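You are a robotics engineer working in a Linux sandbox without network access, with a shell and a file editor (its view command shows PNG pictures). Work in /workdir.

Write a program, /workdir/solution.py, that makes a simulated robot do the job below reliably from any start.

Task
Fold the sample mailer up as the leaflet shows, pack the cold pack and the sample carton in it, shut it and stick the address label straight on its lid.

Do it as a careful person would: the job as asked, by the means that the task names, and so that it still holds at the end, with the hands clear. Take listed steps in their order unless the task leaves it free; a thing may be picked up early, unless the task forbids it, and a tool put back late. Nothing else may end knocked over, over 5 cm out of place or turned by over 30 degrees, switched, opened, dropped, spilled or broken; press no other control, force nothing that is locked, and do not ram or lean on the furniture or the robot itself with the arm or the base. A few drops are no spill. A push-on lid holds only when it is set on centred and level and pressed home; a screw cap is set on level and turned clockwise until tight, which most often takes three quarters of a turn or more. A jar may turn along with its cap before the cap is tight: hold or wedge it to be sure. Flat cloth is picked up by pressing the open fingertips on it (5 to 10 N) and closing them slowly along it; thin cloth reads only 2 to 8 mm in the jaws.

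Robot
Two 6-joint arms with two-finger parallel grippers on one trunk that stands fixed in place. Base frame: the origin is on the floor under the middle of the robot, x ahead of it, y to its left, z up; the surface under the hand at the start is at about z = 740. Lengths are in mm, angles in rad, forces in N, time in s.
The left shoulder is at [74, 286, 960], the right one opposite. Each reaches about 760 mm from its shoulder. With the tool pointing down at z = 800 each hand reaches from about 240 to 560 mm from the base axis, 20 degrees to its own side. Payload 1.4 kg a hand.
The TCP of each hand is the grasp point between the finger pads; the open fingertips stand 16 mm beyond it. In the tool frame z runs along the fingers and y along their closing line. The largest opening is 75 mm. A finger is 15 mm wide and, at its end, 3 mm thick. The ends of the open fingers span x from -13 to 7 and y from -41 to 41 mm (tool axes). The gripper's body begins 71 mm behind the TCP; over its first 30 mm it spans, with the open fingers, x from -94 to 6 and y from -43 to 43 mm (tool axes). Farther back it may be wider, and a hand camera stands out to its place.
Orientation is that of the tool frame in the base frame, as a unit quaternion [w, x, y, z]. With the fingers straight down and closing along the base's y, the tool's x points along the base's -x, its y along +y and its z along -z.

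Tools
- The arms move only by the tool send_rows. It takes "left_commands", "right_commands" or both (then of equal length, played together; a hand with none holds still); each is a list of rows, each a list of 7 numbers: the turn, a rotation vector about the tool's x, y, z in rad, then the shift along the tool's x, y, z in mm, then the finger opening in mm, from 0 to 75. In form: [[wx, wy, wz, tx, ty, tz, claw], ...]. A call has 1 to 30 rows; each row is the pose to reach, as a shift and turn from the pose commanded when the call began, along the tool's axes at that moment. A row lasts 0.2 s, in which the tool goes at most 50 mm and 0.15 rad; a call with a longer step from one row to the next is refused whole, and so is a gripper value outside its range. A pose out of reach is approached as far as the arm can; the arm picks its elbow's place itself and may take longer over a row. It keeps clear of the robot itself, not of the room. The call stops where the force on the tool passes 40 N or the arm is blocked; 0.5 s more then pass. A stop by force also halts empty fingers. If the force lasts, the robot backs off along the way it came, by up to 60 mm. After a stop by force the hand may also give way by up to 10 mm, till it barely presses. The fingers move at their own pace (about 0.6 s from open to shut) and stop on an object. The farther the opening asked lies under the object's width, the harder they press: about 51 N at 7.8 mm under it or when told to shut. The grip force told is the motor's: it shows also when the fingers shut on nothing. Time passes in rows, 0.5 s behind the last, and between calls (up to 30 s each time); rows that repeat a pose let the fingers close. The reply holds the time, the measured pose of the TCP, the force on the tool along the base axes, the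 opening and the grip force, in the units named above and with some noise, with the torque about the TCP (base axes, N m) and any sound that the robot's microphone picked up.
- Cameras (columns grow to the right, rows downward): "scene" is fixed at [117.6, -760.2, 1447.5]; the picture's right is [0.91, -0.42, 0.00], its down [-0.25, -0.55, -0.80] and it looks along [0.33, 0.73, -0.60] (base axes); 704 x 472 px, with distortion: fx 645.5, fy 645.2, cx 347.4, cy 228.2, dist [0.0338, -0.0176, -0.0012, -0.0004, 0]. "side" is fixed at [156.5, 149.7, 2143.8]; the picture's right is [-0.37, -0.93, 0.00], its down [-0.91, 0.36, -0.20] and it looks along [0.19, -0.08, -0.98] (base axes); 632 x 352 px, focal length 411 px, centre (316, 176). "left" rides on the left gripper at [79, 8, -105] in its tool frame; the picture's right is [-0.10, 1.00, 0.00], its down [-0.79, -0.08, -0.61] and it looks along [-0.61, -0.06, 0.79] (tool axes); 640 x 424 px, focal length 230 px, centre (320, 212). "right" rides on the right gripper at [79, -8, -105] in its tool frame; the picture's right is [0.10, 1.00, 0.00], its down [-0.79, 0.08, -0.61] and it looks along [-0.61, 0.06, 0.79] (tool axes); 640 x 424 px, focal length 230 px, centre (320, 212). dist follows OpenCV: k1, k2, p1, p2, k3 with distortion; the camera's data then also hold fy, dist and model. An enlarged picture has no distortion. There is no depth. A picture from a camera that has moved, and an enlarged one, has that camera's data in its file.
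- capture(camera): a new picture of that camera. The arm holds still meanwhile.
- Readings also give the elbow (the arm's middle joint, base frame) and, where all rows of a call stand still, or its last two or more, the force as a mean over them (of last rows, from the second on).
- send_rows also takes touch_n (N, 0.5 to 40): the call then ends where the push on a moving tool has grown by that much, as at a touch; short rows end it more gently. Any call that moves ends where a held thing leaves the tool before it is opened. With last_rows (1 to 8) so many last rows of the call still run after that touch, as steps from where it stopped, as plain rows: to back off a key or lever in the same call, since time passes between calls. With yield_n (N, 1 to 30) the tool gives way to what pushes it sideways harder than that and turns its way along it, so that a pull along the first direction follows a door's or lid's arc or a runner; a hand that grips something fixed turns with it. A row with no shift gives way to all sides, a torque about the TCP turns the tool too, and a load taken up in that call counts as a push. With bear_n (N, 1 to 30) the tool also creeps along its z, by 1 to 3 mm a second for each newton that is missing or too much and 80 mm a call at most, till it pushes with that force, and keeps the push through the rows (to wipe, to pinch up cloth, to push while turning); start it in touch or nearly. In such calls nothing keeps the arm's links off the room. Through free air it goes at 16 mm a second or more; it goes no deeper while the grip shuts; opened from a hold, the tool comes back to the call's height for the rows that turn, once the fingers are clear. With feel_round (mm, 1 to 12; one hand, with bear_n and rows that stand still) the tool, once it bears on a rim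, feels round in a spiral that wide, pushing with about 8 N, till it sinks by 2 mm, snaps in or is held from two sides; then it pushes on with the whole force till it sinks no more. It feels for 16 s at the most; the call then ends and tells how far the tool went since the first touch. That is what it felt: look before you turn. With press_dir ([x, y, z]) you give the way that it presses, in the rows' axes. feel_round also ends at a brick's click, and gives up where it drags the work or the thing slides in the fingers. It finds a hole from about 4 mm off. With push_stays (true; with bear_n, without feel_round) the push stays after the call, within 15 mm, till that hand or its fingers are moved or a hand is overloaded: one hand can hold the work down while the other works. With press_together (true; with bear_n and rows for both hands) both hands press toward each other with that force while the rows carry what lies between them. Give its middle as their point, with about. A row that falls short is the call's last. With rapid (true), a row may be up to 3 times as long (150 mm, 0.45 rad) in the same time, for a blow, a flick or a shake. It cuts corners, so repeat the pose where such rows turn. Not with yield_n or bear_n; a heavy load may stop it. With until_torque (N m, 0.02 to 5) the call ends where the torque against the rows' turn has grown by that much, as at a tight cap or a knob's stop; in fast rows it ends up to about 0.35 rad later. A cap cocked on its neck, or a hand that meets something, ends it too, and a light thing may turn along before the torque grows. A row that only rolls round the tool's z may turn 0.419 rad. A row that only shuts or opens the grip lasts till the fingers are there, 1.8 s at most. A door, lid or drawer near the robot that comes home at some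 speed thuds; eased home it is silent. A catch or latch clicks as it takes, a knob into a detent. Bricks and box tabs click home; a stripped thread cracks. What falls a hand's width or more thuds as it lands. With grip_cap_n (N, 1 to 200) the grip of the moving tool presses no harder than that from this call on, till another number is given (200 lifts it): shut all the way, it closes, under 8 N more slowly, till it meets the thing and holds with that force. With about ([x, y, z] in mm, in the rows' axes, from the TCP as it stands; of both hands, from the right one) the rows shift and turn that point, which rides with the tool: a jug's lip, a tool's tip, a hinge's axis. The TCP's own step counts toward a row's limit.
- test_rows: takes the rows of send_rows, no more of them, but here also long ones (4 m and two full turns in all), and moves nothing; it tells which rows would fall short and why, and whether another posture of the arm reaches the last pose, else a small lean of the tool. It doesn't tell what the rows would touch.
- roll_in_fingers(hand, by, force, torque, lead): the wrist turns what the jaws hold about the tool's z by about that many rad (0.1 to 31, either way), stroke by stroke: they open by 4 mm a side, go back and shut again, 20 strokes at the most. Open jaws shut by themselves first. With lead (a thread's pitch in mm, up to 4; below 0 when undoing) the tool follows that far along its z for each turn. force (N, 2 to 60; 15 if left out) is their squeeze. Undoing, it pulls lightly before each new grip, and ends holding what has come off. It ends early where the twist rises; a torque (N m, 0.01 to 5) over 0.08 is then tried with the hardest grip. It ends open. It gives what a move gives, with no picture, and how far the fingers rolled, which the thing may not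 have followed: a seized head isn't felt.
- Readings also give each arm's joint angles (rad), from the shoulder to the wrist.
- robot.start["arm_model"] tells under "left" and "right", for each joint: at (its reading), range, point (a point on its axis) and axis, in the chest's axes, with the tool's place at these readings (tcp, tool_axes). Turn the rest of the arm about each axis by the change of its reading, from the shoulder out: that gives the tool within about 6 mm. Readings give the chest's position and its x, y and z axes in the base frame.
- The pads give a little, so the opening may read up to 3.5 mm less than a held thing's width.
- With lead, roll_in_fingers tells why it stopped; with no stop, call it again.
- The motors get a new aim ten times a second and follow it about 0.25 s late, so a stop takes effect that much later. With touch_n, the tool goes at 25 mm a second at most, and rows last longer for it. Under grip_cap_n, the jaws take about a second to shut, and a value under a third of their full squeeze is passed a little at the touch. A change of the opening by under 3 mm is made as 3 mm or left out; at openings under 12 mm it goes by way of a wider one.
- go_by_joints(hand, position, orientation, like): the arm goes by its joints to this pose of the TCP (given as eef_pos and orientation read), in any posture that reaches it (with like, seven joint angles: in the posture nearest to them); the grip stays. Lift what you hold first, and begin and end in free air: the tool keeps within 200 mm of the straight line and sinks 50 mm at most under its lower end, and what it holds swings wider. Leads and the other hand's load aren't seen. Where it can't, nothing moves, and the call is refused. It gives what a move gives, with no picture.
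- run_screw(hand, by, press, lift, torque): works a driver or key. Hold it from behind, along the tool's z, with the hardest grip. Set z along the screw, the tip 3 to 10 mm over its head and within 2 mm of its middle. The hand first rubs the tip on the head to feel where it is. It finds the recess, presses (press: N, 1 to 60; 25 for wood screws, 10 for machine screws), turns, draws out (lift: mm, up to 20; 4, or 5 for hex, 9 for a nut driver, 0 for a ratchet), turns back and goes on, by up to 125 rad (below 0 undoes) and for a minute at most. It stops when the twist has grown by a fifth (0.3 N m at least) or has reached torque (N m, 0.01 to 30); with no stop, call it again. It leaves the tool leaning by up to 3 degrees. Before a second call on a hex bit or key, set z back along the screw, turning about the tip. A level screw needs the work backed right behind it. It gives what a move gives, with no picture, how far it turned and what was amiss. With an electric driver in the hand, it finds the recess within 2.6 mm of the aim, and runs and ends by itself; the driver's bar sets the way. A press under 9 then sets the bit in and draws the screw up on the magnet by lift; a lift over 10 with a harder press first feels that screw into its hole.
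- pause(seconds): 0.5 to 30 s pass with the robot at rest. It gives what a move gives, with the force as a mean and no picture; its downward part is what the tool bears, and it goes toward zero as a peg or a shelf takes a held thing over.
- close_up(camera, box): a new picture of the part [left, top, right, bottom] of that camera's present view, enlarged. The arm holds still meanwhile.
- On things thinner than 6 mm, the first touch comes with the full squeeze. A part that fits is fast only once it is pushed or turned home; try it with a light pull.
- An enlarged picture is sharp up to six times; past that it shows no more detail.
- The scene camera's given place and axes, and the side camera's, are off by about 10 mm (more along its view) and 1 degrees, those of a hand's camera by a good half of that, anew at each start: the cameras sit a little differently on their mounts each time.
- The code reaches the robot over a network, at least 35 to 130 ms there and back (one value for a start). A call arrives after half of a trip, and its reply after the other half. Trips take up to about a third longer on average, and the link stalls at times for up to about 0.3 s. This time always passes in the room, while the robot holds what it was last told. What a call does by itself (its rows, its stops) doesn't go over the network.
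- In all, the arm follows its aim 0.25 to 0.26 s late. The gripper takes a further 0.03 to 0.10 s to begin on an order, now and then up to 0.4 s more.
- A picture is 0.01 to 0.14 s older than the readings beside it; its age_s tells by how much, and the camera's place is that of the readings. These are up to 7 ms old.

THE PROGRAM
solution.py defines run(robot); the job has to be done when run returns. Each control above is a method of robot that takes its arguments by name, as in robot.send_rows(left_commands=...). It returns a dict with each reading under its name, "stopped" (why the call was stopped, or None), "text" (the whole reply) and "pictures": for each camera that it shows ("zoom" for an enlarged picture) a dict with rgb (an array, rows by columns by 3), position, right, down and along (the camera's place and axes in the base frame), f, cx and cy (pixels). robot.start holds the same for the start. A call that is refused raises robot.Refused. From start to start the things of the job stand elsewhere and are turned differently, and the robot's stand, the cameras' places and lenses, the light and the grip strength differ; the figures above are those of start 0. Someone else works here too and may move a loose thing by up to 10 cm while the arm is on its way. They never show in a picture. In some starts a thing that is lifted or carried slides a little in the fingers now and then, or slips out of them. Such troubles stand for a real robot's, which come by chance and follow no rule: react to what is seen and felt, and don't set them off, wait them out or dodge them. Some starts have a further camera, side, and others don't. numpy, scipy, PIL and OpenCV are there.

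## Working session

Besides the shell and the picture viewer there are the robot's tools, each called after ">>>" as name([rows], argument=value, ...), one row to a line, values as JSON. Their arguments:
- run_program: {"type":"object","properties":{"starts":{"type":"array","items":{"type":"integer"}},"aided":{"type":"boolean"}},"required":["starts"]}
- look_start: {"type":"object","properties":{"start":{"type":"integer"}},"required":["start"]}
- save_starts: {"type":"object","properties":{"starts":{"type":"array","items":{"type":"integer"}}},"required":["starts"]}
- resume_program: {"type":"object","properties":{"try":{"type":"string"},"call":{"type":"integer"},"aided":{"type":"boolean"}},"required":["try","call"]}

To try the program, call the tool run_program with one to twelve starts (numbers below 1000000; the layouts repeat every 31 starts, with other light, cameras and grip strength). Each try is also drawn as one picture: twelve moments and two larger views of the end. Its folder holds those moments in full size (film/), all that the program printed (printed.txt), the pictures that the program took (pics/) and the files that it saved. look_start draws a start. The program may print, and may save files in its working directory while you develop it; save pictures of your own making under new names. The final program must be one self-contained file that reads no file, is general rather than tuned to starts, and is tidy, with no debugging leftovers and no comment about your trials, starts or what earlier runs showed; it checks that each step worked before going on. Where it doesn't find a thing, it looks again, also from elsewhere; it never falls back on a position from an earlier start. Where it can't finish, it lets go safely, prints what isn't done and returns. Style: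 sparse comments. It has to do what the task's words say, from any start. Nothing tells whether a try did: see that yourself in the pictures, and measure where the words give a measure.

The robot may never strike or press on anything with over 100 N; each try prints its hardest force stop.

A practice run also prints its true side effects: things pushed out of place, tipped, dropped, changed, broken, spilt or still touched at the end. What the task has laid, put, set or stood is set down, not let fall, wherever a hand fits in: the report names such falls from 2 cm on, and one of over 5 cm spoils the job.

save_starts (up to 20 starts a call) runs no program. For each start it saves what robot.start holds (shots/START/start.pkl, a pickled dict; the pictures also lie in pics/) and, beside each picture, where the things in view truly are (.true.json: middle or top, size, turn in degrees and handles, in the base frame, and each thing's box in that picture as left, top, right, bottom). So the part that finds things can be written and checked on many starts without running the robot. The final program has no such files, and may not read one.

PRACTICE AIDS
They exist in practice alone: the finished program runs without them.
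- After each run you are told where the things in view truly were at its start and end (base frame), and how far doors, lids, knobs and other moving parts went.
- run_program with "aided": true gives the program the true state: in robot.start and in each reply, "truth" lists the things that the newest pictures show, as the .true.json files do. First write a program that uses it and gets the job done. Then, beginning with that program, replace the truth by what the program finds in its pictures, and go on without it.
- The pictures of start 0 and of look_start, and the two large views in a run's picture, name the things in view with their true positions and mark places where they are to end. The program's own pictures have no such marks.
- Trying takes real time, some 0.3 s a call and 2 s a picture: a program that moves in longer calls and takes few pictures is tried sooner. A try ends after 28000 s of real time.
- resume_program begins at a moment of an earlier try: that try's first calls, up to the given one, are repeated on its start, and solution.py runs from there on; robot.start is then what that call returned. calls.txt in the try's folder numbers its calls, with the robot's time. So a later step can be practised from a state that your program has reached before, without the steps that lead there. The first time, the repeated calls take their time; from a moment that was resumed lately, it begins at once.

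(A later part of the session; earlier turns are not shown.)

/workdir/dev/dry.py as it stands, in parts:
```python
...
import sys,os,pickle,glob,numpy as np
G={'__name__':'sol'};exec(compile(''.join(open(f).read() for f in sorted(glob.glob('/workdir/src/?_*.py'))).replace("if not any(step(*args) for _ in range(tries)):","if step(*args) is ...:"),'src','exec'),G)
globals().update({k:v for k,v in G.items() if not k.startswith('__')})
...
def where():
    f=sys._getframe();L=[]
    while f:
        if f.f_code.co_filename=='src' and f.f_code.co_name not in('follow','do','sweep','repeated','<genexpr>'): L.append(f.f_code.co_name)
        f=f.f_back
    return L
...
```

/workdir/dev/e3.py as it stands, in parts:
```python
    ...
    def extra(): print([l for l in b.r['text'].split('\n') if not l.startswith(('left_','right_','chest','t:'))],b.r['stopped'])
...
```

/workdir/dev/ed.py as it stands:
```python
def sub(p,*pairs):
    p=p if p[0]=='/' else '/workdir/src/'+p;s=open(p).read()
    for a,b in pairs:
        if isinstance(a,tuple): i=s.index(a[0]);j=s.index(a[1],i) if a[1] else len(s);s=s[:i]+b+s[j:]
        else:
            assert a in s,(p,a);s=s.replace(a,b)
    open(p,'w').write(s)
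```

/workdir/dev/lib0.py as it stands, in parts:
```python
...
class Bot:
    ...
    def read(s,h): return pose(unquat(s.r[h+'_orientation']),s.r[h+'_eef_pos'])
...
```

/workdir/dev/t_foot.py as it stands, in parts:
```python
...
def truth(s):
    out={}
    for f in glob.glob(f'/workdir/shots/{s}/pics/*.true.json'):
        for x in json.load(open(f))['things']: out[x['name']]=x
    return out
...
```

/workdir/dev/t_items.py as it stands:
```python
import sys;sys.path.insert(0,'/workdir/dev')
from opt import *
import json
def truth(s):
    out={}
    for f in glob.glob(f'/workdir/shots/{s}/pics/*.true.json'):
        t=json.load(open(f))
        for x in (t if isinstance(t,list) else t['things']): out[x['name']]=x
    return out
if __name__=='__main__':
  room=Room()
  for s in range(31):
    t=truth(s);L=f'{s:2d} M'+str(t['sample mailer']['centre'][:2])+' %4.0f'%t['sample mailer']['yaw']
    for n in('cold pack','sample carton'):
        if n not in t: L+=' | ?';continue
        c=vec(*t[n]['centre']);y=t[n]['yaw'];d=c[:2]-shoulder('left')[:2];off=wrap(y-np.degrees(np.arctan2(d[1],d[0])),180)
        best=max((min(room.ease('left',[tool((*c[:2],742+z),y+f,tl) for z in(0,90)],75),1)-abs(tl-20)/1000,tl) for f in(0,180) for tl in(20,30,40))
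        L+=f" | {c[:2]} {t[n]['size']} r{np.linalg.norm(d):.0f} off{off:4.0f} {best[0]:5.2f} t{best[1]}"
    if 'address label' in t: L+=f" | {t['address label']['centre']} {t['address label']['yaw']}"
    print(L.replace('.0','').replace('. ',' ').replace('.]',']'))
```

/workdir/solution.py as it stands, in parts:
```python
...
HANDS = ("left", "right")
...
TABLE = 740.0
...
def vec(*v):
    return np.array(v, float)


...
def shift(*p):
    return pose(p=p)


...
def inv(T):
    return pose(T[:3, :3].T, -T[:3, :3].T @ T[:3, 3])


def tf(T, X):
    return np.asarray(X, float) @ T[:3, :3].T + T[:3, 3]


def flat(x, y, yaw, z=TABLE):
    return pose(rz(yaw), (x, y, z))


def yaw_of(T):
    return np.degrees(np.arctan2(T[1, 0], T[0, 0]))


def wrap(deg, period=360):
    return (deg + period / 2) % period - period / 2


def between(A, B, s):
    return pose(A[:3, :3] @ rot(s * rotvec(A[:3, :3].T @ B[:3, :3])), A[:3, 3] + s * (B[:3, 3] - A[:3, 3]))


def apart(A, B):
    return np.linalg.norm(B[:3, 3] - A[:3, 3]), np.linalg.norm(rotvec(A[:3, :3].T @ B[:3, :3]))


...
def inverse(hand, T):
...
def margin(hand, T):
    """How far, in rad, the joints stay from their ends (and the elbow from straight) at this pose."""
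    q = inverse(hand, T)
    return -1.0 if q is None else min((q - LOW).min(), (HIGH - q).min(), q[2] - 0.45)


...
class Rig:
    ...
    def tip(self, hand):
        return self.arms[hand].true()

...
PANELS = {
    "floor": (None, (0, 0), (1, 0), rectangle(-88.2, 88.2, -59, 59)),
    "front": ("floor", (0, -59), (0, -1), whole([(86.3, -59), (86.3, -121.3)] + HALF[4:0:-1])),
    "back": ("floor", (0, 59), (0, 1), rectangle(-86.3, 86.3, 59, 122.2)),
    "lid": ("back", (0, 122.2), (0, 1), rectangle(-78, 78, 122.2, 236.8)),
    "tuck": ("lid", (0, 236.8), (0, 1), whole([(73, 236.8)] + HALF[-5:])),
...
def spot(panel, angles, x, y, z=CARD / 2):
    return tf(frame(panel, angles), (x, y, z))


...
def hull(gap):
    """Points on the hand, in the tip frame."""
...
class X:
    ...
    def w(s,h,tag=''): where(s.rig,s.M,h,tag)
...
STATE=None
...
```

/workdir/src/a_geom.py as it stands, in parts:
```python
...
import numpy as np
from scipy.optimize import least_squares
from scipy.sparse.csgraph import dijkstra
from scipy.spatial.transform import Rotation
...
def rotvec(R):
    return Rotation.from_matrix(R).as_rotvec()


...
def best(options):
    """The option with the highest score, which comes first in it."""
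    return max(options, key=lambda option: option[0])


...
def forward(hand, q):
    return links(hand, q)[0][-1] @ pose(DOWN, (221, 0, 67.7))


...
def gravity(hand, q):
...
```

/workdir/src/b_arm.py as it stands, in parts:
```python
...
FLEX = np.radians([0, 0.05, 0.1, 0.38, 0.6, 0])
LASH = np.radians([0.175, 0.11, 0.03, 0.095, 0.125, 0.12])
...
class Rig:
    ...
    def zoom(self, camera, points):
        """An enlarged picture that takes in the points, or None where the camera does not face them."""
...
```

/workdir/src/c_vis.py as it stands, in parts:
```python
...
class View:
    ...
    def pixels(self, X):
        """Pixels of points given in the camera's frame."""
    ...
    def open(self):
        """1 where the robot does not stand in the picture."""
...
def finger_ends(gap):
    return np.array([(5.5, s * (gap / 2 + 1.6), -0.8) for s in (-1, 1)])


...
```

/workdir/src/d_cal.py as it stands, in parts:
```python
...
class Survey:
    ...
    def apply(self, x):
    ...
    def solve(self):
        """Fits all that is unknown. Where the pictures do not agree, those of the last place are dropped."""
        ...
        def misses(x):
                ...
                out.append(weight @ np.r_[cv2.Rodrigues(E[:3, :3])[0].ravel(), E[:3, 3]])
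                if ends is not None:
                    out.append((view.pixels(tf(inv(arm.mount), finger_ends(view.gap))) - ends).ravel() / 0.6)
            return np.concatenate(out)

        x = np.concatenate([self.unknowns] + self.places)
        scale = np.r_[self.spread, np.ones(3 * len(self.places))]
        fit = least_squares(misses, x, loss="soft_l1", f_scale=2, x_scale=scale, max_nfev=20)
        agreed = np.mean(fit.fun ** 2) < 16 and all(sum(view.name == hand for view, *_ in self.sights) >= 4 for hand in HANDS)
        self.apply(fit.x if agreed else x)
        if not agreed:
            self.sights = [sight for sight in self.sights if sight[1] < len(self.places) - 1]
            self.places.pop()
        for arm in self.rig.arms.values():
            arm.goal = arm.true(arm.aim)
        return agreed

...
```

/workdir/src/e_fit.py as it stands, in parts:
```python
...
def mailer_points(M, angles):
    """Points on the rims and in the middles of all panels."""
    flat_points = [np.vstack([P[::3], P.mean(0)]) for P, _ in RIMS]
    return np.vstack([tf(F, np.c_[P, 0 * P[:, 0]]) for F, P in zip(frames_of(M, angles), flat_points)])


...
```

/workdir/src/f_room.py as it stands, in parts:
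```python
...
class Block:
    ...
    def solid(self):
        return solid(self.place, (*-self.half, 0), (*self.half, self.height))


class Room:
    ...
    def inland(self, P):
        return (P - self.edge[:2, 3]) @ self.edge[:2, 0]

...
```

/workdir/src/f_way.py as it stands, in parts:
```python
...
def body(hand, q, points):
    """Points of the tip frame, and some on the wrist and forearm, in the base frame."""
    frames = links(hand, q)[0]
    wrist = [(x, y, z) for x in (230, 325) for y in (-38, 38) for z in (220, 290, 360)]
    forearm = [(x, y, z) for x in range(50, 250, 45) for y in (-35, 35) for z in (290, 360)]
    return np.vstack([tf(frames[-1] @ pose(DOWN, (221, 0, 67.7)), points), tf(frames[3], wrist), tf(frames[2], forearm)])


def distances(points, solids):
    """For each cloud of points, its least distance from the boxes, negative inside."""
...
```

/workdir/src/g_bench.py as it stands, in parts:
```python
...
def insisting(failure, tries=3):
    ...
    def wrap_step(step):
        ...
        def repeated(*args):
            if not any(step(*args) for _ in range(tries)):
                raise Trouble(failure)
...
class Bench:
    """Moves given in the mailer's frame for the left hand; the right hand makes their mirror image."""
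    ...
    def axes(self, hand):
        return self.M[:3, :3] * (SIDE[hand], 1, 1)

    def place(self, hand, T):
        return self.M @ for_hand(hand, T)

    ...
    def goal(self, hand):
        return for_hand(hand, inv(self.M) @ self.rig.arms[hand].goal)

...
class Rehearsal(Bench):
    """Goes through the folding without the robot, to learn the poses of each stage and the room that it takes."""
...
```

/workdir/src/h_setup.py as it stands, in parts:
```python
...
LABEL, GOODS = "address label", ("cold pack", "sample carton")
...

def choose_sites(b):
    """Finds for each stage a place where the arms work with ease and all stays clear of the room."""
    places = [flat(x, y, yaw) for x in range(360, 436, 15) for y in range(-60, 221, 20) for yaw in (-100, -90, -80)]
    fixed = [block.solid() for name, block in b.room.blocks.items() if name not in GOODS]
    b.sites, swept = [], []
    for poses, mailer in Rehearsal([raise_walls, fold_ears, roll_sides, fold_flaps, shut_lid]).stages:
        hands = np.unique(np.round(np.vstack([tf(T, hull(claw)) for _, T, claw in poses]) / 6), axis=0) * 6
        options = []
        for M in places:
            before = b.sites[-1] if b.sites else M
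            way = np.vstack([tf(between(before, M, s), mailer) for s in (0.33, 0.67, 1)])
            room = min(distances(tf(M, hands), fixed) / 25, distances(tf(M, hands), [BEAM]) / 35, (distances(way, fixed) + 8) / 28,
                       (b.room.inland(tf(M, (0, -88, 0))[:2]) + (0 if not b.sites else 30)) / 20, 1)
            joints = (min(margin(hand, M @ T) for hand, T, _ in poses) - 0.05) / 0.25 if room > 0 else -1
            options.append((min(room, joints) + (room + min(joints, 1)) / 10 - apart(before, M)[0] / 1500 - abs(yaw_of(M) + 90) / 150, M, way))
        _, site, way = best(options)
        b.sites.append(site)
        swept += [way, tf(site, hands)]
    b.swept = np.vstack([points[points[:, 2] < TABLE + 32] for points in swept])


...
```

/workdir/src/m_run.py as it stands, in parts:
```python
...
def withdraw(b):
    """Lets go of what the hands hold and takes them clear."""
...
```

```bash
cd /workdir; python - <<'E'
import sys;sys.path.insert(0,'dev')
from ed import sub
sub('h_setup.py',(("def choose_sites(","GRIP = "),'''def rate_site(room, poses, mailer, M):
    """About 1 where the joints, the arms and the mailer all have ample room with the mailer at M, under 0 where not."""
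    joints = (min(margin(hand, M @ T) for hand, T, _ in poses) - 0.05) / 0.25
    if joints < 0:
        return joints - 2
    arms = np.vstack([body(hand, inverse(hand, M @ T), hull(claw)[::3]) for hand, T, claw in poses])
    fixed = [block.solid() for name, block in room.blocks.items() if name not in GOODS]
    rates = np.minimum(1, [joints, distances(arms, fixed) / 28, distances(arms, [BEAM]) / 25, distances(mailer, fixed) / 18 + 0.2,
                           room.inland(tf(M, (0, -85, 0))[:2]) / 20])
    return rates.min() + rates.mean() / 3 - abs(yaw_of(M) + 90) / 200


def choose_sites(b):
    """Finds the best place for each stage of the folding, and what hands and mailer will sweep over near the table."""
    places = [flat(x, y, yaw) for x in range(360, 436, 15) for y in range(-60, 221, 20) for yaw in (-100, -90, -80)]
    b.sites, swept = [], []
    for poses, mailer in Rehearsal([raise_walls, fold_ears, roll_sides, fold_flaps, shut_lid]).stages:
        options = []
        for M in places:
            before = b.sites[-1] if b.sites else M
            way = np.vstack([tf(between(before, M, s), mailer) for s in (0.33, 0.67, 1)])
            options.append((rate_site(b.room, poses, way, M) - apart(before, M)[0] / 1500, M, way))
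        _, site, way = best(options)
        b.sites.append(site)
        swept += [way] + [tf(site @ T, hull(claw)) for _, T, claw in poses]
    b.swept = np.vstack([points[points[:, 2] < TABLE + 32] for points in swept])


'''))
E
cat > dev/build.py <<'E'
import sys,glob,base64,zlib
# build.py                      -> the plain program
# build.py dev [flags] [ck.pkl] [extra.py] -> with the development overlay
s=''.join(open(f).read() for f in sorted(glob.glob('/workdir/src/?_*.py')))
if len(sys.argv)>1:
    a=sys.argv[2:];ck=[x for x in a if x.endswith('.pkl')];ex=[x for x in a if x.endswith('.py')]
    s=s.replace("if not any(step(*args) for _ in range(tries)):","if not any(logged(step, args) for _ in range(tries)):")
    s=s.replace("agreed = np.mean(fit.fun ** 2)","print('misfit %.2f sights'%np.sqrt(np.mean(fit.fun**2)),len(self.sights));agreed = np.mean(fit.fun ** 2)")
    s+='\nFLAGS=%r\n'%dict((x+'=1').split('=')[:2] for x in a if x not in ck+ex)
    s+='STATE=%r\n'%(base64.b64encode(zlib.compress(open(ck[0],'rb').read())).decode() if ck else None)
    s+=open('/workdir/dev/harness.py').read()+''.join(open(x).read() for x in ex)
compile(s,'solution.py','exec');open('/workdir/solution.py','w').write(s)
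E
cp dev/harness.py dev/harness_old.py
cat > dev/harness.py <<'E'

# ---- development harness
import pickle,base64,zlib,time,sys,io,traceback
np.set_printoptions(precision=1,suppress=True,linewidth=200)
T0=time.time();_print=print;LOGF=open('log.txt','w');NOTES=[]
def print(*a): _print(*a,file=LOGF,flush=True)
def flag(*a): print('!!',*a);NOTES.append('[%d] '%ROBOT.n+' '.join(map(str,a)))
class Counted:
    def __init__(s,robot,n=0): s._r=robot;s.n=n;s.start=robot.start;s.Refused=robot.Refused;s.truth={};s.last={};s.pics=0
    def __getattr__(s,k):
        def f(**a):
            s.n+=1;r=getattr(s._r,k)(**a)
            if k in('capture','close_up'):
                s.pics+=1;s.last={t['name'].replace('sample mailer ',''):t for t in r.get('truth') or []};s.truth.update(s.last);RECENT.update(s.last)
            elif k!='pause': RECENT.clear()
            if r.get('stopped'): flag('stop in',stack(),str(r['stopped'])[:70])
            if r.get('heard'): print('  [%d] heard'%s.n,r['heard'])
            return r
        return f
RECENT={}
def stack(n=2):
    f=sys._getframe();L=[]
    while f:
        if f.f_code.co_name not in('stack','f','follow','do','sweep','repeated','<genexpr>','send','logged','look','fit_mailer','g','sighting','sight_near'): L.append(f.f_code.co_name)
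        f=f.f_back
    return '<'.join(L[:n])
class Pk(pickle.Pickler):
    def persistent_id(s,o):
        if isinstance(o,Counted): return 'robot'
        if isinstance(o,type) and o.__name__ in globals() and globals()[o.__name__] is o: return 'cls:'+o.__name__
def checkpoint(name,b):
    with open(f'ck_{name}.pkl','wb') as f: Pk(f).dump((ROBOT.n,name,b))
    print('CK',name,'call',ROBOT.n,'pics',ROBOT.pics,'%.0fs'%(time.time()-T0))
LONG={'front wall':'front','back wall':'back','lid':'lid','tuck flap':'tuck'}
for _h in HANDS: LONG.update({_h+' front ear':_h+' front ear',_h+' back ear':_h+' back ear',_h+' outer wall':_h+' outer',_h+' wall top':_h+' top',_h+' inner wall':_h+' inner',_h+' lid wing':_h+' wing'})
def short(c): return {'front':'FW','back':'BW','lid':'LID','tuck':'TK'}.get(c) or ''.join(w[0].upper() for w in c.split())
def true_state(t):
    A={LONG[k]:v['now'] for k,v in t.items() if k in LONG};m=t.get('sample mailer')
    if m is None: return None,A
    P=[vec(0,0,0)];Q=[vec(*m['centre'])]
    for k,v in t.items():
        p=LONG.get(k,'')
        if p.endswith('outer'): P.append(vec(PANELS[p][1][0],0,0));Q.append(v['pivot'])
        if p in('front','back'): P.append(vec(0,PANELS[p][1][1],0));Q.append(v['pivot'])
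        if p.endswith('inner') and p.replace('inner','outer') in A and p.replace('inner','top') in A: P.append(spot(p,A,PANELS[p][1][0],0));Q.append(v['pivot'])
    P,Q=np.array(P,float),np.array(Q,float)
    x=least_squares(lambda x:np.r_[(tf(flat(*x),P)-Q)[:,:2].ravel(),wrap(x[2]-m['yaw'])],[*m['centre'][:2],m['yaw']]).x
    return flat(*x),A
def fmt(T): return '(%.0f %.0f %.1f)'%(*T[:2,3],yaw_of(T))
def fmt1(T): return '(%.1f %.1f %.1f)'%(*T[:2,3],yaw_of(T))
def angs(A): return ' '.join(f'{short(c)}{A[c]:.0f}' for c in CREASES if c in A and abs(A[c])>1.5)
def wh(b,h,tag=''): print(' ',tag,h,'goal',b.goal(h)[:3,3],'is',b.tip(h)[:3,3],'F',b.axes(h).T@b.rig.reply[h+'_wrist_force'],'gap',b.rig.arms[h].gap)
def snap(b,tag='',cam='scene',room=60):
    v=b.rig.zoom(cam,np.vstack([mailer_points(b.M,b.angles)+d for d in room*np.vstack([np.eye(3),-np.eye(3)[:2]])]))
    if v: cv2.imwrite(f's{ROBOT.n:03d}_{tag}.jpg',v.rgb[:,:,::-1],[1,92])
    M,A=true_state(RECENT);print('  snap',tag,ROBOT.n,fmt1(inv(b.M)@b.off@M) if M is not None else '',angs(A))
def logged(step,args):
    b=args[0]
    if isinstance(b,Rehearsal): return step(*args)
    name=step.__name__+''.join('_'+str(a).split()[0] for a in args[1:])
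    print('>',name,ROBOT.n);ok=step(*args)
    if not ok: flag('failed',name,'gaps',b.gap('left'),b.gap('right'),angs(b.angles))
    return ok
_fit=fit_mailer
def fit_mailer(views,M0,A0,loose,far=False):
    t=time.time();M,A,share=_fit(views,M0,A0,loose,far);TM,TA=true_state(RECENT);b=BENCH
    if TM is not None: TM=b.off@TM
    if 'keep' in FLAGS:
        V=[dict(v.__dict__,rgb=cv2.imencode('.png',v.rgb)[1]) for v in views];pickle.dump((V,M0,A0,loose,far,TM,TA,stack(),M,A,share),open(f'look{ROBOT.n:03d}.pkl','wb'))
    bad={c:A[c]-TA[c] for c in TA if abs(A[c]-TA[c])>(5 if c in loose or c in('front','back','lid') else 12)};D=inv(TM)@M if TM is not None else np.eye(4)
    print('  look',ROBOT.n,stack(1),''.join(v.name[:2]+' ' for v in views)+'share %.2f'%share,'moved',fmt1(inv(M0)@M),'err',fmt1(D) if TM is not None else '?','|',angs(TA or A),'| off',' '.join(f'{short(c)}{d:+.0f}' for c,d in bad.items()),'%.1fs'%(time.time()-t))
    if bad or np.linalg.norm(D[:2,3])>3.5 or abs(yaw_of(D))>2 or share<=.6:
        if 'quiet' not in FLAGS: flag('look',stack(1),'%.2f'%share,fmt1(D),' '.join(f'{short(c)}{d:+.0f}' for c,d in bad.items()))
    if 'truth' in FLAGS: return M if TM is None else TM,{**A0,**TA},1
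    return M,A,share
_calibrate=calibrate
def calibrate(b,count):
    ok=_calibrate(b,count);M=true_state(RECENT)[0]
    if ok and M is not None: b.off=b.M@inv(M)
    print('calibrated',ok,fmt(b.M),'vs true',fmt1(inv(M)@b.M) if M is not None else '');return ok
_sighting=sighting
def sighting(view,name,near=None):
    T=_sighting(view,name,near);t=ROBOT.last.get(name)
    if view.name in HANDS and stack(1)!='<listcomp>':
        o='  sight %d %s %s '%(ROBOT.n,stack(1),name)+(fmt(T) if T is not None else 'none')
        if t:
            X=BENCH.off@flat(*t['centre'][:2],t['yaw']);o+=' true %s z%.0f tilt %s'%(fmt(X),t['centre'][2],t.get('tilt'))
        print(o)
    return T
def traced(name,after=None):
    f=globals()[name]
    def g(b,*a):
        if isinstance(b,Rehearsal): return f(b,*a)
        print('>',name,ROBOT.n,*[x for x in a if isinstance(x,(str,int))]);r=f(b,*a)
        if after: print('  ',after(b,*a))
        return r
    globals()[name]=g
traced('push_blank',lambda b:'%s true %s'%(fmt(b.M),ROBOT.last.get('sample mailer',{}).get('centre')))
traced('slide',lambda b,n,m:'%s by %s now %s'%(n,m[:2,3],fmt(b.things[n])))
for _n in('fold_flap','release_flap','peel_label','turn_mailer','seat_tabs'): traced(_n,lambda b,*a:'gaps %s %s'%(b.gap('left'),b.gap('right')))
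def run(robot):
    global ROBOT,BENCH
    ROBOT=Counted(robot);k0=0
    if STATE:
        class U(pickle.Unpickler):
            def persistent_load(s,p): return ROBOT if p=='robot' else globals()[p[4:]]
        ROBOT.n,k0,b=U(io.BytesIO(zlib.decompress(base64.b64decode(STATE)))).load()
    else: b=Bench(ROBOT);b.off=np.eye(4)
    BENCH=b;end='done'
    try:
        if 'experiment' in globals(): return experiment(b)
        for k,(name,step) in enumerate(STEPS):
            if k0<=k<int(FLAGS.get('stop',99)):
                print('=====',k,name);step(b)
                for v in b.rig.lenses.values(): v.rgb=None
                if k==0: print('leaflet',fmt(b.room.blocks['leaflet'].place@shift(-150,0,0)),'edge',fmt(b.room.edge))
                if k==1: print('sites',*map(fmt,b.sites))
                checkpoint(k+1,b)
        if 'stop' not in FLAGS: withdraw(b)
    except Exception as e:
        end='ENDED in %d %s: %r'%(k if 'k' in locals() else -1,name if 'k' in locals() else '',e);print(traceback.format_exc())
        if not isinstance(e,Trouble): end+=traceback.format_exc()[-500:]
    finally:
        print(end);_print('\n'.join(NOTES[-12:]));_print(end,'calls',ROBOT.n,'pics',ROBOT.pics,'%.0fs'%(time.time()-T0))
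E
python dev/build.py dev truth keep quiet && python dev/t_choose.py 8 15 28 18 7 13
```

```text
 8 6s |375 -20  -90 m0.15 b 6 f55 l 7|375  80  -90 m0.59 b22 f38 l64|375  80  -90 m0.33 b13 f99 l99|375  80  -90 m0.59 b50 f19 l99|375  80  -80 m0.31 b37 f48 l88 sa[373 404]>[400 460] co[335 244]>[520 380]
15 6s |390   0  -90 m0.19 b20 f 0 l 0|390 140  -90 m0.45 b33 f29 l79|375  80  -90 m0.33 b13 f79 l62|360 140  -90 m0.54 b37 f12 l99|375 140  -80 m0.32 b37 f41 l79
28 6s |375 -60  -90 m0.21 b 6 f 0 l 0|375  80  -90 m0.59 b22 f30 l99|375  80  -90 m0.33 b13 f99 l29|360 100  -90 m0.53 b37 f 9 l99|360 100  -80 m0.32 b27 f55 l99 co[546 306]>[540 380]
18 6s |390  40  -90 m0.17 b20 f11 l74|360 200  -80 m0.26 b21 f 9 l99|375  80  -90 m0.33 b13 f72 l99|375  80  -90 m0.59 b50 f60 l99|360  80  -90 m0.29 b37 f30 l99
 7 6s |435 100  -80 m0.19 b37 f30 l20|360 180  -80 m0.37 b21 f28 l99|375  80  -90 m0.33 b13 f40 l99|360 180  -90 m0.57 b37 f12 l99|360  60 -100 m0.22 b44 f-10 l99 co[612 365]>[440 466]
13 6s |435  20  -80 m0.20 b37 f25 l98|420 200  -90 m0.21 b58 f23 l99|435 120  -80 m0.34 b52 f55 l99|435 120  -90 m0.73 b99 f53 l99|420 140  -80 m0.23 b76 f 4 l99 sa[422 481]>[420 500] co[609 322]>[620 460]
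```

>>> run_program(starts=[16], aided=true)

```text
start 16: the program ran to its end; ended at 144 s after 69 calls; force stops 0; side effects: none; picture: runs/071_start16/film.png
truly, at the start (base frame, mm): sample mailer middle [441.0, 112.0, 741.0], turned -89.0 degrees; cold pack middle [543.0, 429.0, 749.0], turned 109.0 degrees; sample mailer inside top [445.0, 112.0, 743.0], turned -89.0 degrees; sample carton middle [361.0, 412.0, 749.0], turned 177.0 degrees; address label middle [485.0, -301.0, 816.0], turned -54.0 degrees; sample mailer right front ear middle [355.0, -1.0, 741.0], turned to -0.0 degrees (shut 90.0, open 0.0); sample mailer left front ear middle [349.0, 221.0, 741.0], turned to -0.0 degrees (shut 90.0, open 0.0); sample mailer left inner wall middle [437.0, 301.0, 741.0], turned to 0.0 degrees (shut 90.0, open 0.0); sample mailer left wall top middle [437.0, 267.0, 741.0], turned to 0.0 degrees (shut 90.0, open 0.0); sample mailer left outer wall middle [438.0, 232.0, 741.0], turned to -0.0 degrees (shut 90.0, open 0.0); sample mailer front wall middle [351.0, 110.0, 741.0], turned to 0.0 degrees (shut 90.0, open 0.0); sample mailer right wall top middle [445.0, -43.0, 741.0], turned to 0.0 degrees (shut 90.0, open 0.0); sample mailer right outer wall middle [444.0, -8.0, 741.0], turned to -0.0 degrees (shut 90.0, open 0.0); sample mailer right inner wall middle [446.0, -77.0, 741.0], turned to 0.0 degrees (shut 90.0, open 0.0); sample mailer left back ear middle [528.0, 225.0, 741.0], turned to 0.0 degrees (shut 90.0, open 0.0); sample mailer right back ear middle [533.0, 3.0, 741.0], turned to 0.0 degrees (shut 90.0, open 0.0)
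truly, at the end (base frame, mm): sample mailer middle [441.0, 112.0, 741.0], turned -89.0 degrees; cold pack middle [543.0, 429.0, 749.0], turned 109.0 degrees; sample mailer inside top [445.0, 112.0, 743.0], turned -89.0 degrees; sample carton middle [291.0, 356.0, 749.0], turned 175.0 degrees; address label middle [485.0, -301.0, 816.0], turned -54.0 degrees; sample mailer right back ear middle [533.0, 3.0, 741.0], turned to 0.0 degrees (shut 90.0, open 0.0); sample mailer right outer wall middle [444.0, -8.0, 741.0], turned to -0.0 degrees (shut 90.0, open 0.0); sample mailer right wall top middle [445.0, -43.0, 741.0], turned to 0.0 degrees (shut 90.0, open 0.0); sample mailer back wall middle [532.0, 114.0, 741.0], turned to -0.0 degrees (shut 90.0, open 0.0); sample mailer right inner wall middle [446.0, -77.0, 741.0], turned to 0.0 degrees (shut 90.0, open 0.0); sample mailer right lid wing middle [624.0, 16.0, 741.0], turned to 0.0 degrees (shut 90.0, open 0.0); sample mailer lid middle [621.0, 116.0, 741.0], turned to -0.0 degrees (shut 90.0, open 0.0); sample mailer right front ear middle [355.0, -1.0, 741.0], turned to -0.0 degrees (shut 90.0, open 0.0); sample mailer front wall middle [351.0, 110.0, 741.0], turned to 0.0 degrees (shut 90.0, open 0.0); sample mailer left back ear middle [528.0, 225.0, 741.0], turned to 0.0 degrees (shut 90.0, open 0.0); sample mailer tuck flap middle [706.0, 118.0, 741.0], turned to -0.0 degrees (shut 90.0, open 0.0)
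truly, parts that move: sample mailer right front ear turns from 90 (shut) to 0 (open) degrees: -0 at the start, -0 to -0 on the way, -0 at the end; sample mailer left front ear turns from 90 (shut) to 0 (open) degrees: -0 at the start, -0 to -0 on the way, -0 at the end; sample mailer left inner wall turns from 90 (shut) to 0 (open) degrees: 0 at the start, 0 to 0 on the way, 0 at the end; sample mailer left wall top turns from 90 (shut) to 0 (open) degrees: 0 at the start, 0 to 0 on the way, 0 at the end; sample mailer left outer wall turns from 90 (shut) to 0 (open) degrees: -0 at the start, -0 to -0 on the way, -0 at the end; sample mailer front wall turns from 90 (shut) to 0 (open) degrees: 0 at the start, 0 to 0 on the way, 0 at the end; sample mailer right wall top turns from 90 (shut) to 0 (open) degrees: 0 at the start, 0 to 0 on the way, 0 at the end; sample mailer right outer wall turns from 90 (shut) to 0 (open) degrees: -0 at the start, -0 to -0 on the way, -0 at the end

ENDED in 2 laying the blank out: Trouble('the sample carton could not be found') calls 69 pics 32 123s
```

```bash
cd /workdir; ls runs/071_start16 runs/071_start16/pics | head -60 | tr '\n' ' '; cut -c1-220 runs/071_start16/log.txt | head -50
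```

```text
runs/071_start16: calls.txt ck_1.pkl ck_2.pkl film film.png log.txt pics printed.txt solution.py  runs/071_start16/pics: 000_left.json 000_left.png 000_right.json 000_right.png 000_scene.json 000_scene.png 000_side.json 000_side.png 003_zoom.json 003_zoom.png 004_zoom.json 004_zoom.png 007_left.json 007_left.png 011_left.json 011_left.png 013_left.json 013_left.png 016_left.json 016_left.png 019_left.json 019_left.png 021_left.json 021_left.png 026_right.json 026_right.png 029_right.json 029_right.png 031_right.json 031_right.png 034_right.json 034_right.png 036_right.json 036_right.png 039_right.json 039_right.png 042_zoom.json 042_zoom.png 043_zoom.json 043_zoom.png 044_scene.json 044_scene.png 045_side.json 045_side.png 047_left.json 047_left.png 052_right.json 052_right.png ===== 0 finding the things
> find_mailer 2
misfit 3.70 sights 16
calibrated True (430 138 -88.4) vs true (-26.6 -9.9 0.2)
  sight 41 find address label none true (476 -274 -53.8) z816 tilt 0
  sight 41 find address label none true (476 -274 -53.8) z816 tilt 0
  sight 43 find address label (486 -279 -53.5) true (476 -274 -53.8) z816 tilt 0
  sight 44 find cold pack none true (531 456 109.2) z749 tilt 0
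  sight 44 find cold pack (538 462 -70.8) true (531 456 109.2) z749 tilt 0
  sight 46 find cold pack (524 454 -71.6) true (531 456 109.2) z749 tilt 0
  sight 46 find sample carton none true (349 438 177.2) z749 tilt 0
  sight 46 find sample carton (354 449 -5.3) true (349 438 177.2) z749 tilt 0
  sight 48 find sample carton (341 434 -3.3) true (349 438 177.2) z749 tilt 0
leaflet (750 -220 13.5) edge (222 62 0.0)
CK 1 call 48 pics 23 89s
===== 1 choosing where to work
sites (390 -20 -90.0) (360 160 -80.0) (375 80 -90.0) (375 80 -90.0) (360 80 -90.0)
CK 2 call 48 pics 23 95s
===== 2 laying the blank out
> place_blank 48
> slide 48 sample carton
  sight 53 find sample carton none true (279 382 175.2) z749 tilt 0
  sight 55 find sample carton none true (279 382 175.2) z749 tilt 0
  sight 57 find sample carton none true (279 382 175.2) z749 tilt 0
  sight 59 find sample carton none true (279 382 175.2) z749 tilt 0
  sight 61 find sample carton none true (279 382 175.2) z749 tilt 0
  sight 63 find sample carton none true (279 382 175.2) z749 tilt 0
  sight 65 find sample carton none true (279 382 175.2) z749 tilt 0
  sight 67 find sample carton none true (279 382 175.2) z749 tilt 0
  sight 69 find sample carton none true (279 382 175.2) z749 tilt 0
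Traceback (most recent call last):
  File "solution.py", line 2360, in run
    print('=====',k,name);step(b)
                          ~~~~^^^
  File "solution.py", line 1220, in repeated
    if not any(logged(step, args) for _ in range(tries)):
           ~~~^^^^^^^^^^^^^^^^^^^^^^^^^^^^^^^^^^^^^^^^^^
  File "solution.py", line 1220, in <genexpr>
    if not any(logged(step, args) for _ in range(tries)):
               ~~~~~~^^^^^^^^^^^^
  File "solution.py", line 2307, in logged
    print('>',name,ROBOT.n);ok=step(*args)
                               ~~~~^^^^^^^
  File "solution.py", line 1618, in place_blank
    clear_goods(b)
    ~~~~~~~~~~~^^^
  File "solution.py", line 1581, in clear_goods
    slide(b, name, move)
    ~~~~~^^^^^^^^^^^^^^^
  File "solution.py", line 2340, in g
```

```bash
cd /workdir; sed -i 's/hull(claw)\[::3\]/hull(claw)/' src/h_setup.py
cat > dev/ld.py <<'E'
import sys,pickle,glob,time;sys.path.insert(0,'/workdir/dev')
from opt import *
def load(p):
    class U(pickle.Unpickler):
        def persistent_load(s,p): return None if p=='robot' else globals()[p[4:]]
    return U(open(p,'rb')).load()[2]
def residuals(b):
    sv=b.survey
    for view,place,CM,w,ends in sv.sights:
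        arm=b.rig.arms.get(view.name)
        cam=arm.base@forward(view.name,view.q+arm.offsets+FLEX*gravity(view.name,view.q)-LASH*view.sense)@arm.mount if arm else b.rig.mounts[view.name]@view.told
        E=inv(cam@CM)@flat(*sv.places[place]);r=np.r_[rotvec(E[:3,:3]),E[:3,3]]
        print(view.name,place,np.degrees(r[:3]),r[3:],'w %.1f'%np.linalg.norm(w@r),None if ends is None else (view.pixels(tf(inv(arm.mount),finger_ends(view.gap)))-ends).ravel())
    print((sv.unknowns/sv.spread))
if __name__=='__main__': residuals(load(sys.argv[1]))
E
python dev/ld.py runs/071_start16/ck_1.pkl; cat dev/mont.py; ls runs/071_start16/pics/*.png | tail -14 | tr '\n' ' '; diff <(sed -n '/^class Survey/,$p' src_old/d_cal.py) <(sed -n '/^class Survey/,$p' src/d_cal.py) | head -120
```

```text
scene 0 [ 0.1 -0.1  0.8] [-0.1 -0.4  0.1] w 11.5 None
side 0 [-0.1  0.1  0.1] [ 0.1 -1.2  0.1] w 3.4 None
left 0 [ 0.4 -0.4 -0.2] [-1.1 -1.7 -2.1] w 9.9 None
left 0 [ 0.1 -0.5 -0.4] [-0.2 -0.1 -0.4] w 7.1 None
left 0 [ 0.6 -0.1  0.4] [ 0.5 -4.6 -1.6] w 9.7 [ 0.  -0.8  3.3  6. ]
left 0 [-0.2 -0.5 -0.1] [-1.8  3.6  2.1] w 12.9 None
left 0 [ 0.3 -0.6  0. ] [-0.5 -0.5 -0.6] w 7.8 [  0.2  -0.6 -13.4   4.9]
left 0 [ 0.1 -0.3  0.2] [-1.4 -2.1  0.4] w 7.4 None
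right 0 [ 0.1 -1.  -0.1] [-0.6 -0.9  0.8] w 11.6 None
right 0 [-0.5 -0.2  0. ] [-1.4  0.5  1.1] w 7.9 None
right 0 [-0.2 -0.4 -0. ] [ 0.6  1.  -0.4] w 6.6 None
right 0 [ 0.1 -0.1 -0. ] [-2.4  0.2 -0.9] w 6.3 None
right 0 [ 0.1  0.3 -0.2] [-2.  -0.5  0.2] w 7.2 None
right 0 [ 0.1 -1.1 -0.4] [-0.4  1.7  0.2] w 13.2 None
scene 0 [ 0.1 -0.1  0.8] [-0.1 -0.4  0.1] w 11.5 None
side 0 [-0.1  0.1  0.1] [ 0.1 -1.2  0.1] w 3.5 None
[-1.1 -0.8  0.7 -0.6  0.3 -1.6 -0.4 -1.   0.3 -1.1 -0.7 -1.3 -0.1 -0.3  0.5 -2.6  3.4 -0.1  1.8  0.2 -0.8  0.5  0.7 -0.1  0.7 -0.4 -0.3  0.1 -0.6  0.9  0.  -0.   0.8  0.8  3.4  0.6 -0.6 -0.2  0.2
  2.   0.3 -0.6 -0.3 -0.5  0.  -0.2 -0.1  0.6]
import sys,cv2,numpy as np
# mont.py out cols scale gamma files...
out,cols,sc,g=sys.argv[1],int(sys.argv[2]),float(sys.argv[3]),float(sys.argv[4])
ims=[]
for f in sys.argv[5:]:
    im=cv2.imread(f); im=(255*(im/255.)**g).astype(np.uint8)
    im=cv2.resize(im,None,fx=sc,fy=sc,interpolation=cv2.INTER_AREA if sc<1 else cv2.INTER_CUBIC)
    cv2.putText(im,f.split('/')[-1][:-4],(4,14),0,0.5,(0,255,255),1);ims.append(im)
H=max(i.shape[0] for i in ims);W=max(i.shape[1] for i in ims)
rows=(len(ims)+cols-1)//cols
M=np.zeros((H*rows,W*cols,3),np.uint8)
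for k,i in enumerate(ims): M[k//cols*H:k//cols*H+i.shape[0],k%cols*W:k%cols*W+i.shape[1]]=i
cv2.imwrite(out,M)
runs/071_start16/pics/047_left.png runs/071_start16/pics/052_right.png runs/071_start16/pics/056_right.png runs/071_start16/pics/060_left.png runs/071_start16/pics/063_left.png runs/071_start16/pics/070_left.png runs/071_start16/pics/072_left.png runs/071_start16/pics/074_left.png runs/071_start16/pics/077_left.png runs/071_start16/pics/079_left.png runs/071_start16/pics/081_left.png runs/071_start16/pics/084_left.png runs/071_start16/pics/086_left.png runs/071_start16/pics/088_left.png 2c2
<     """Calibrates both arms and their cameras on the flat blank, wherever it has lain."""
---
>     """Calibrates the arms and all cameras on the flat blank, wherever it has lain."""
6c6,7
<         self.unknowns = {hand: np.zeros(18) for hand in HANDS}
---
>         self.spread = np.concatenate([ARM_SPREAD] * 2 + [CAMERA_SPREAD] * len(rig.mounts))
>         self.unknowns = np.zeros(len(self.spread))
15,23c16,25
<         found = find_blank(view, self.blank())
<         if found is None:
<             return False
<         CM, A = found
<         spread = 0.3 * np.linalg.inv(A) + np.diag([0.0012 ** 2] * 3 + [0.4 ** 2] * 3)
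<         ends = find_finger_ends(view, self.rig.arms[view.name].mount) if view.gap > 15 else None
<         view.rgb = None
<         self.sights.append((view, len(self.places) - 1, CM, np.linalg.cholesky(np.linalg.inv(spread)).T, ends))
<         return True
---
>         found = view and find_blank(view, self.blank())
>         if found:
>             spread = 0.3 * np.linalg.inv(found[1]) + np.diag([0.0012 ** 2] * 3 + [0.4 ** 2] * 3)
>             ends = find_finger_ends(view, self.rig.arms[view.name].mount) if view.name in HANDS else None
>             view.rgb = None
>             self.sights.append((view, len(self.places) - 1, found[0], np.linalg.cholesky(np.linalg.inv(spread)).T, ends))
> 
>     def add_fixed(self):
>         for name in self.rig.mounts:
>             self.add(self.rig.zoom(name, tf(self.blank(), np.c_[1.25 * OUTLINE - (0, 15), 0 * OUTLINE[:, 0]])))
26,28c28,29
<         for k, hand in enumerate(HANDS):
<             arm, u = self.rig.arms[hand], x[18 * k:18 * k + 18]
<             self.unknowns[hand] = u
---
>         self.unknowns, self.places = x[:len(self.spread)], list(x[len(self.spread):].reshape(-1, 3))
>         for (hand, arm), u in zip(self.rig.arms.items(), x[:36].reshape(2, 18)):
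31c32,34
<         self.places = list(x[36:].reshape(-1, 3))
---
>         for name, u in zip(self.rig.mounts, self.unknowns[36:].reshape(-1, 6)):
>             told = self.rig.lenses[name].told
>             self.rig.mounts[name] = told @ twist(u) @ inv(told)
34,35c37,38
<         scale = np.tile([0.012, 0.012, 0.012, 0.025, 0.025, 0.025] + [0.008] * 3 + [4] * 3 + [0.005] * 3 + [4] * 3, 2)
<         bent = [FLEX * gravity(v.name, v.q) - LASH * v.sense for v, *_ in self.sights]
---
>         """Fits all that is unknown. Where the pictures do not agree, those of the last place are dropped."""
>         bent = [FLEX * gravity(v.name, v.q) - LASH * v.sense if v.name in HANDS else None for v, *_ in self.sights]
39c42
<             out = [x[:36] / scale]
---
>             out = [self.unknowns / self.spread]
41,42c44,48
<                 arm = self.rig.arms[view.name]
<                 camera = arm.base @ forward(view.name, view.q + arm.offsets + give) @ arm.mount
---
>                 arm = self.rig.arms.get(view.name)
>                 if arm:
>                     camera = arm.base @ forward(view.name, view.q + arm.offsets + give) @ arm.mount
>                 else:
>                     camera = self.rig.mounts[view.name] @ view.told
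49,51c55,62
<         x = np.concatenate([self.unknowns[hand] for hand in HANDS] + self.places)
<         fit = least_squares(misses, x, loss="soft_l1", f_scale=2, x_scale=np.r_[scale, np.ones(len(x) - 36)], max_nfev=15)
<         self.apply(fit.x)
---
>         x = np.concatenate([self.unknowns] + self.places)
>         scale = np.r_[self.spread, np.ones(3 * len(self.places))]
>         fit = least_squares(misses, x, loss="soft_l1", f_scale=2, x_scale=scale, max_nfev=20)
>         agreed = np.mean(fit.fun ** 2) < 16 and all(sum(view.name == hand for view, *_ in self.sights) >= 4 for hand in HANDS)
>         self.apply(fit.x if agreed else x)
>         if not agreed:
>             self.sights = [sight for sight in self.sights if sight[1] < len(self.places) - 1]
>             self.places.pop()
54c65
<         return np.sqrt(np.mean(fit.fun[36:] ** 2))
---
>         return agreed
56c67
<     def tour(self, hand, count):
---
>     def tour(self, hand, count, solids):
62c73
<             point = centre + vec(rng.uniform(-170, 70), rng.uniform(-150, 150), rng.uniform(70, 130))
---
>             point = centre + vec(rng.uniform(-170, 70), rng.uniform(-150, 150), rng.uniform(70, 150))
67,71c78,80
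<             corners = tf(T, [(-94, -60, -87), (-94, 60, -87), (95, 0, -125), (0, 0, 0)])
<             if (gaze[2] < -0.65 and np.linalg.norm(hit - centre) < 90 and corners[:3, 2].min() > 850
<                     and 190 < corners[:, 0].min() and corners[:, 0].max() < 580 and margin(hand, T) > 0.2
<                     and corners[:, 1].min() > -170):
<                 poses.append(T)
---
>             if gaze[2] < -0.65 and np.linalg.norm(hit - centre) < 90 and margin(hand, T) > 0.2:
>                 if distances(tf(T, hull(60)), solids) > 40:
>                     poses.append(T)
73,78c82,85
<         for _ in range(count):
<             poses.sort(key=lambda T: -min(np.linalg.norm(inverse(hand, T) - q) for q in seen))
<             T = next((T for T in poses if min(margin(hand, P) for P in line(rig.arms[hand].goal, T, 40)) > 0.05), None)
<             if T is None:
<                 break
<             rig.follow(free=True, **{hand: [to(T, 40, claw=60, hold=2)]})
---
>         for _ in range(min(count, len(poses))):
>             T = max(poses, key=lambda T: min(np.linalg.norm(inverse(hand, T) - q) for q in seen))
>             way = plan_way(hand, rig.arms[hand].goal, T, solids, 60)
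>             rig.follow(hand, [to(P, 0, claw=60) for P in way] + [to(hold=1)], free=True)
81d87
< 
```

```bash
cd /workdir; python - <<'E'
import sys;sys.path.insert(0,'dev')
from ed import sub
sub('d_cal.py',(("        x = np.concatenate([self.unknowns] + self.places)","        if not agreed"),'''        x = start = np.concatenate([self.unknowns] + self.places)
        nudges = 1e-3 * np.r_[self.spread, np.ones(3 * len(self.places))]
        for tolerance in (100, 30, 10, 5, 3, 3, 3):
            r = misses(x)
            J = np.stack([(misses(x + nudge) - r) for nudge in np.diag(nudges)], 1)
            w = np.where(np.arange(len(r)) < len(self.spread), 1, 1 / np.sqrt(1 + (r / tolerance) ** 2))
            x = x - nudges * np.linalg.lstsq(J * w[:, None], r * w, rcond=None)[0]
        misfit = np.mean(np.minimum(abs(misses(x)), 10))
        agreed = misfit < 2 and all(sum(view.name == hand for view, *_ in self.sights) >= 4 for hand in HANDS)
        self.apply(x if agreed else start)
'''))
sub('a_geom.py',("from scipy.optimize import least_squares\n",""))
sub('/workdir/dev/build.py',(("    s=s.replace(\"agreed","    s+='\\nFLAGS"),'''    s=s.replace("agreed = misfit <","print('misfit %.2f sights'%misfit,len(self.sights));agreed = misfit <")\n'''))
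sub('/workdir/dev/harness.py',("import pickle,base64","from scipy.optimize import least_squares\nimport pickle,base64"))
E
cat > tmp/t.py <<'E'
import sys;sys.path.insert(0,'/workdir/dev')
from ld import *
b=load('/workdir/runs/071_start16/ck_1.pkl');sv=b.survey;sv.unknowns*=0;t=time.time();print(sv.solve(),time.time()-t,sv.places);residuals(b)
E
python tmp/t.py; python dev/mont.py tmp/m.png 3 0.75 0.7 runs/071_start16/pics/0{47,52,56,60,63,70}_*.png
```

```text
True 0.626755952835083 [array([439.1, 110.8, -89.1])]
scene 0 [ 0. -0.  0.] [-0. -0.  0.] w 0.0 None
side 0 [0. 0. 0.] [ 0.  0. -0.] w 0.2 None
left 0 [ 0.1  0.  -0.4] [ 0.7 -0.2 -0.8] w 5.9 None
left 0 [-0.1  0.  -0.4] [-0.   0.1 -0.7] w 5.3 None
left 0 [ 0.4 -0.1  0.3] [ 2.9 -1.1 -0.9] w 7.3 [-0.4 -0.7  3.1  4.7]
left 0 [-0.1  0.   0.1] [-0.1  0.8  0.5] w 3.0 None
left 0 [-0.  -0.   0.1] [-1.6 -0.4  0.6] w 4.3 [ -0.2  -0.5 -13.6   3.5]
left 0 [-0.  -0.1  0.1] [-0.3 -0.2  0.8] w 2.4 None
right 0 [ 0.1 -0.4  0.1] [-0.4 -0.6  0.3] w 4.9 None
right 0 [ 0.1  0.  -0. ] [ 0.3 -0.6  0.3] w 2.0 None
right 0 [-0.2  0.1  0. ] [0.6 0.4 0. ] w 3.5 None
right 0 [ 0.1 -0.  -0. ] [-0.2 -0.3 -0.4] w 1.7 None
right 0 [-0.1  0.2 -0. ] [ 0.   1.  -0.5] w 3.6 None
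right 0 [-0.  -0.1 -0.1] [-0.5  0.2  0. ] w 2.2 None
scene 0 [ 0. -0.  0.] [-0.  0.  0.] w 0.1 None
side 0 [-0.  0.  0.] [ 0.   0.  -0.1] w 0.3 None
[ 0.6  0.  -2.   0.1  0.1 -0.4 -0.2 -2.1  1.9 -0.8 -0.6 -1.1  0.4 -0.9 -0.2 -0.7  0.1 -1.2 -0.3 -0.5 -0.6  1.1  0.7 -0.7  0.2 -0.4 -0.6 -0.1 -1.1  1.   0.4  0.2 -0.1  0.6  0.2  0.2 -0.7 -0.4  0.3
  0.4 -0.2 -0.1 -0.4 -0.4  0.8  1.7  0.1  0.6]
```

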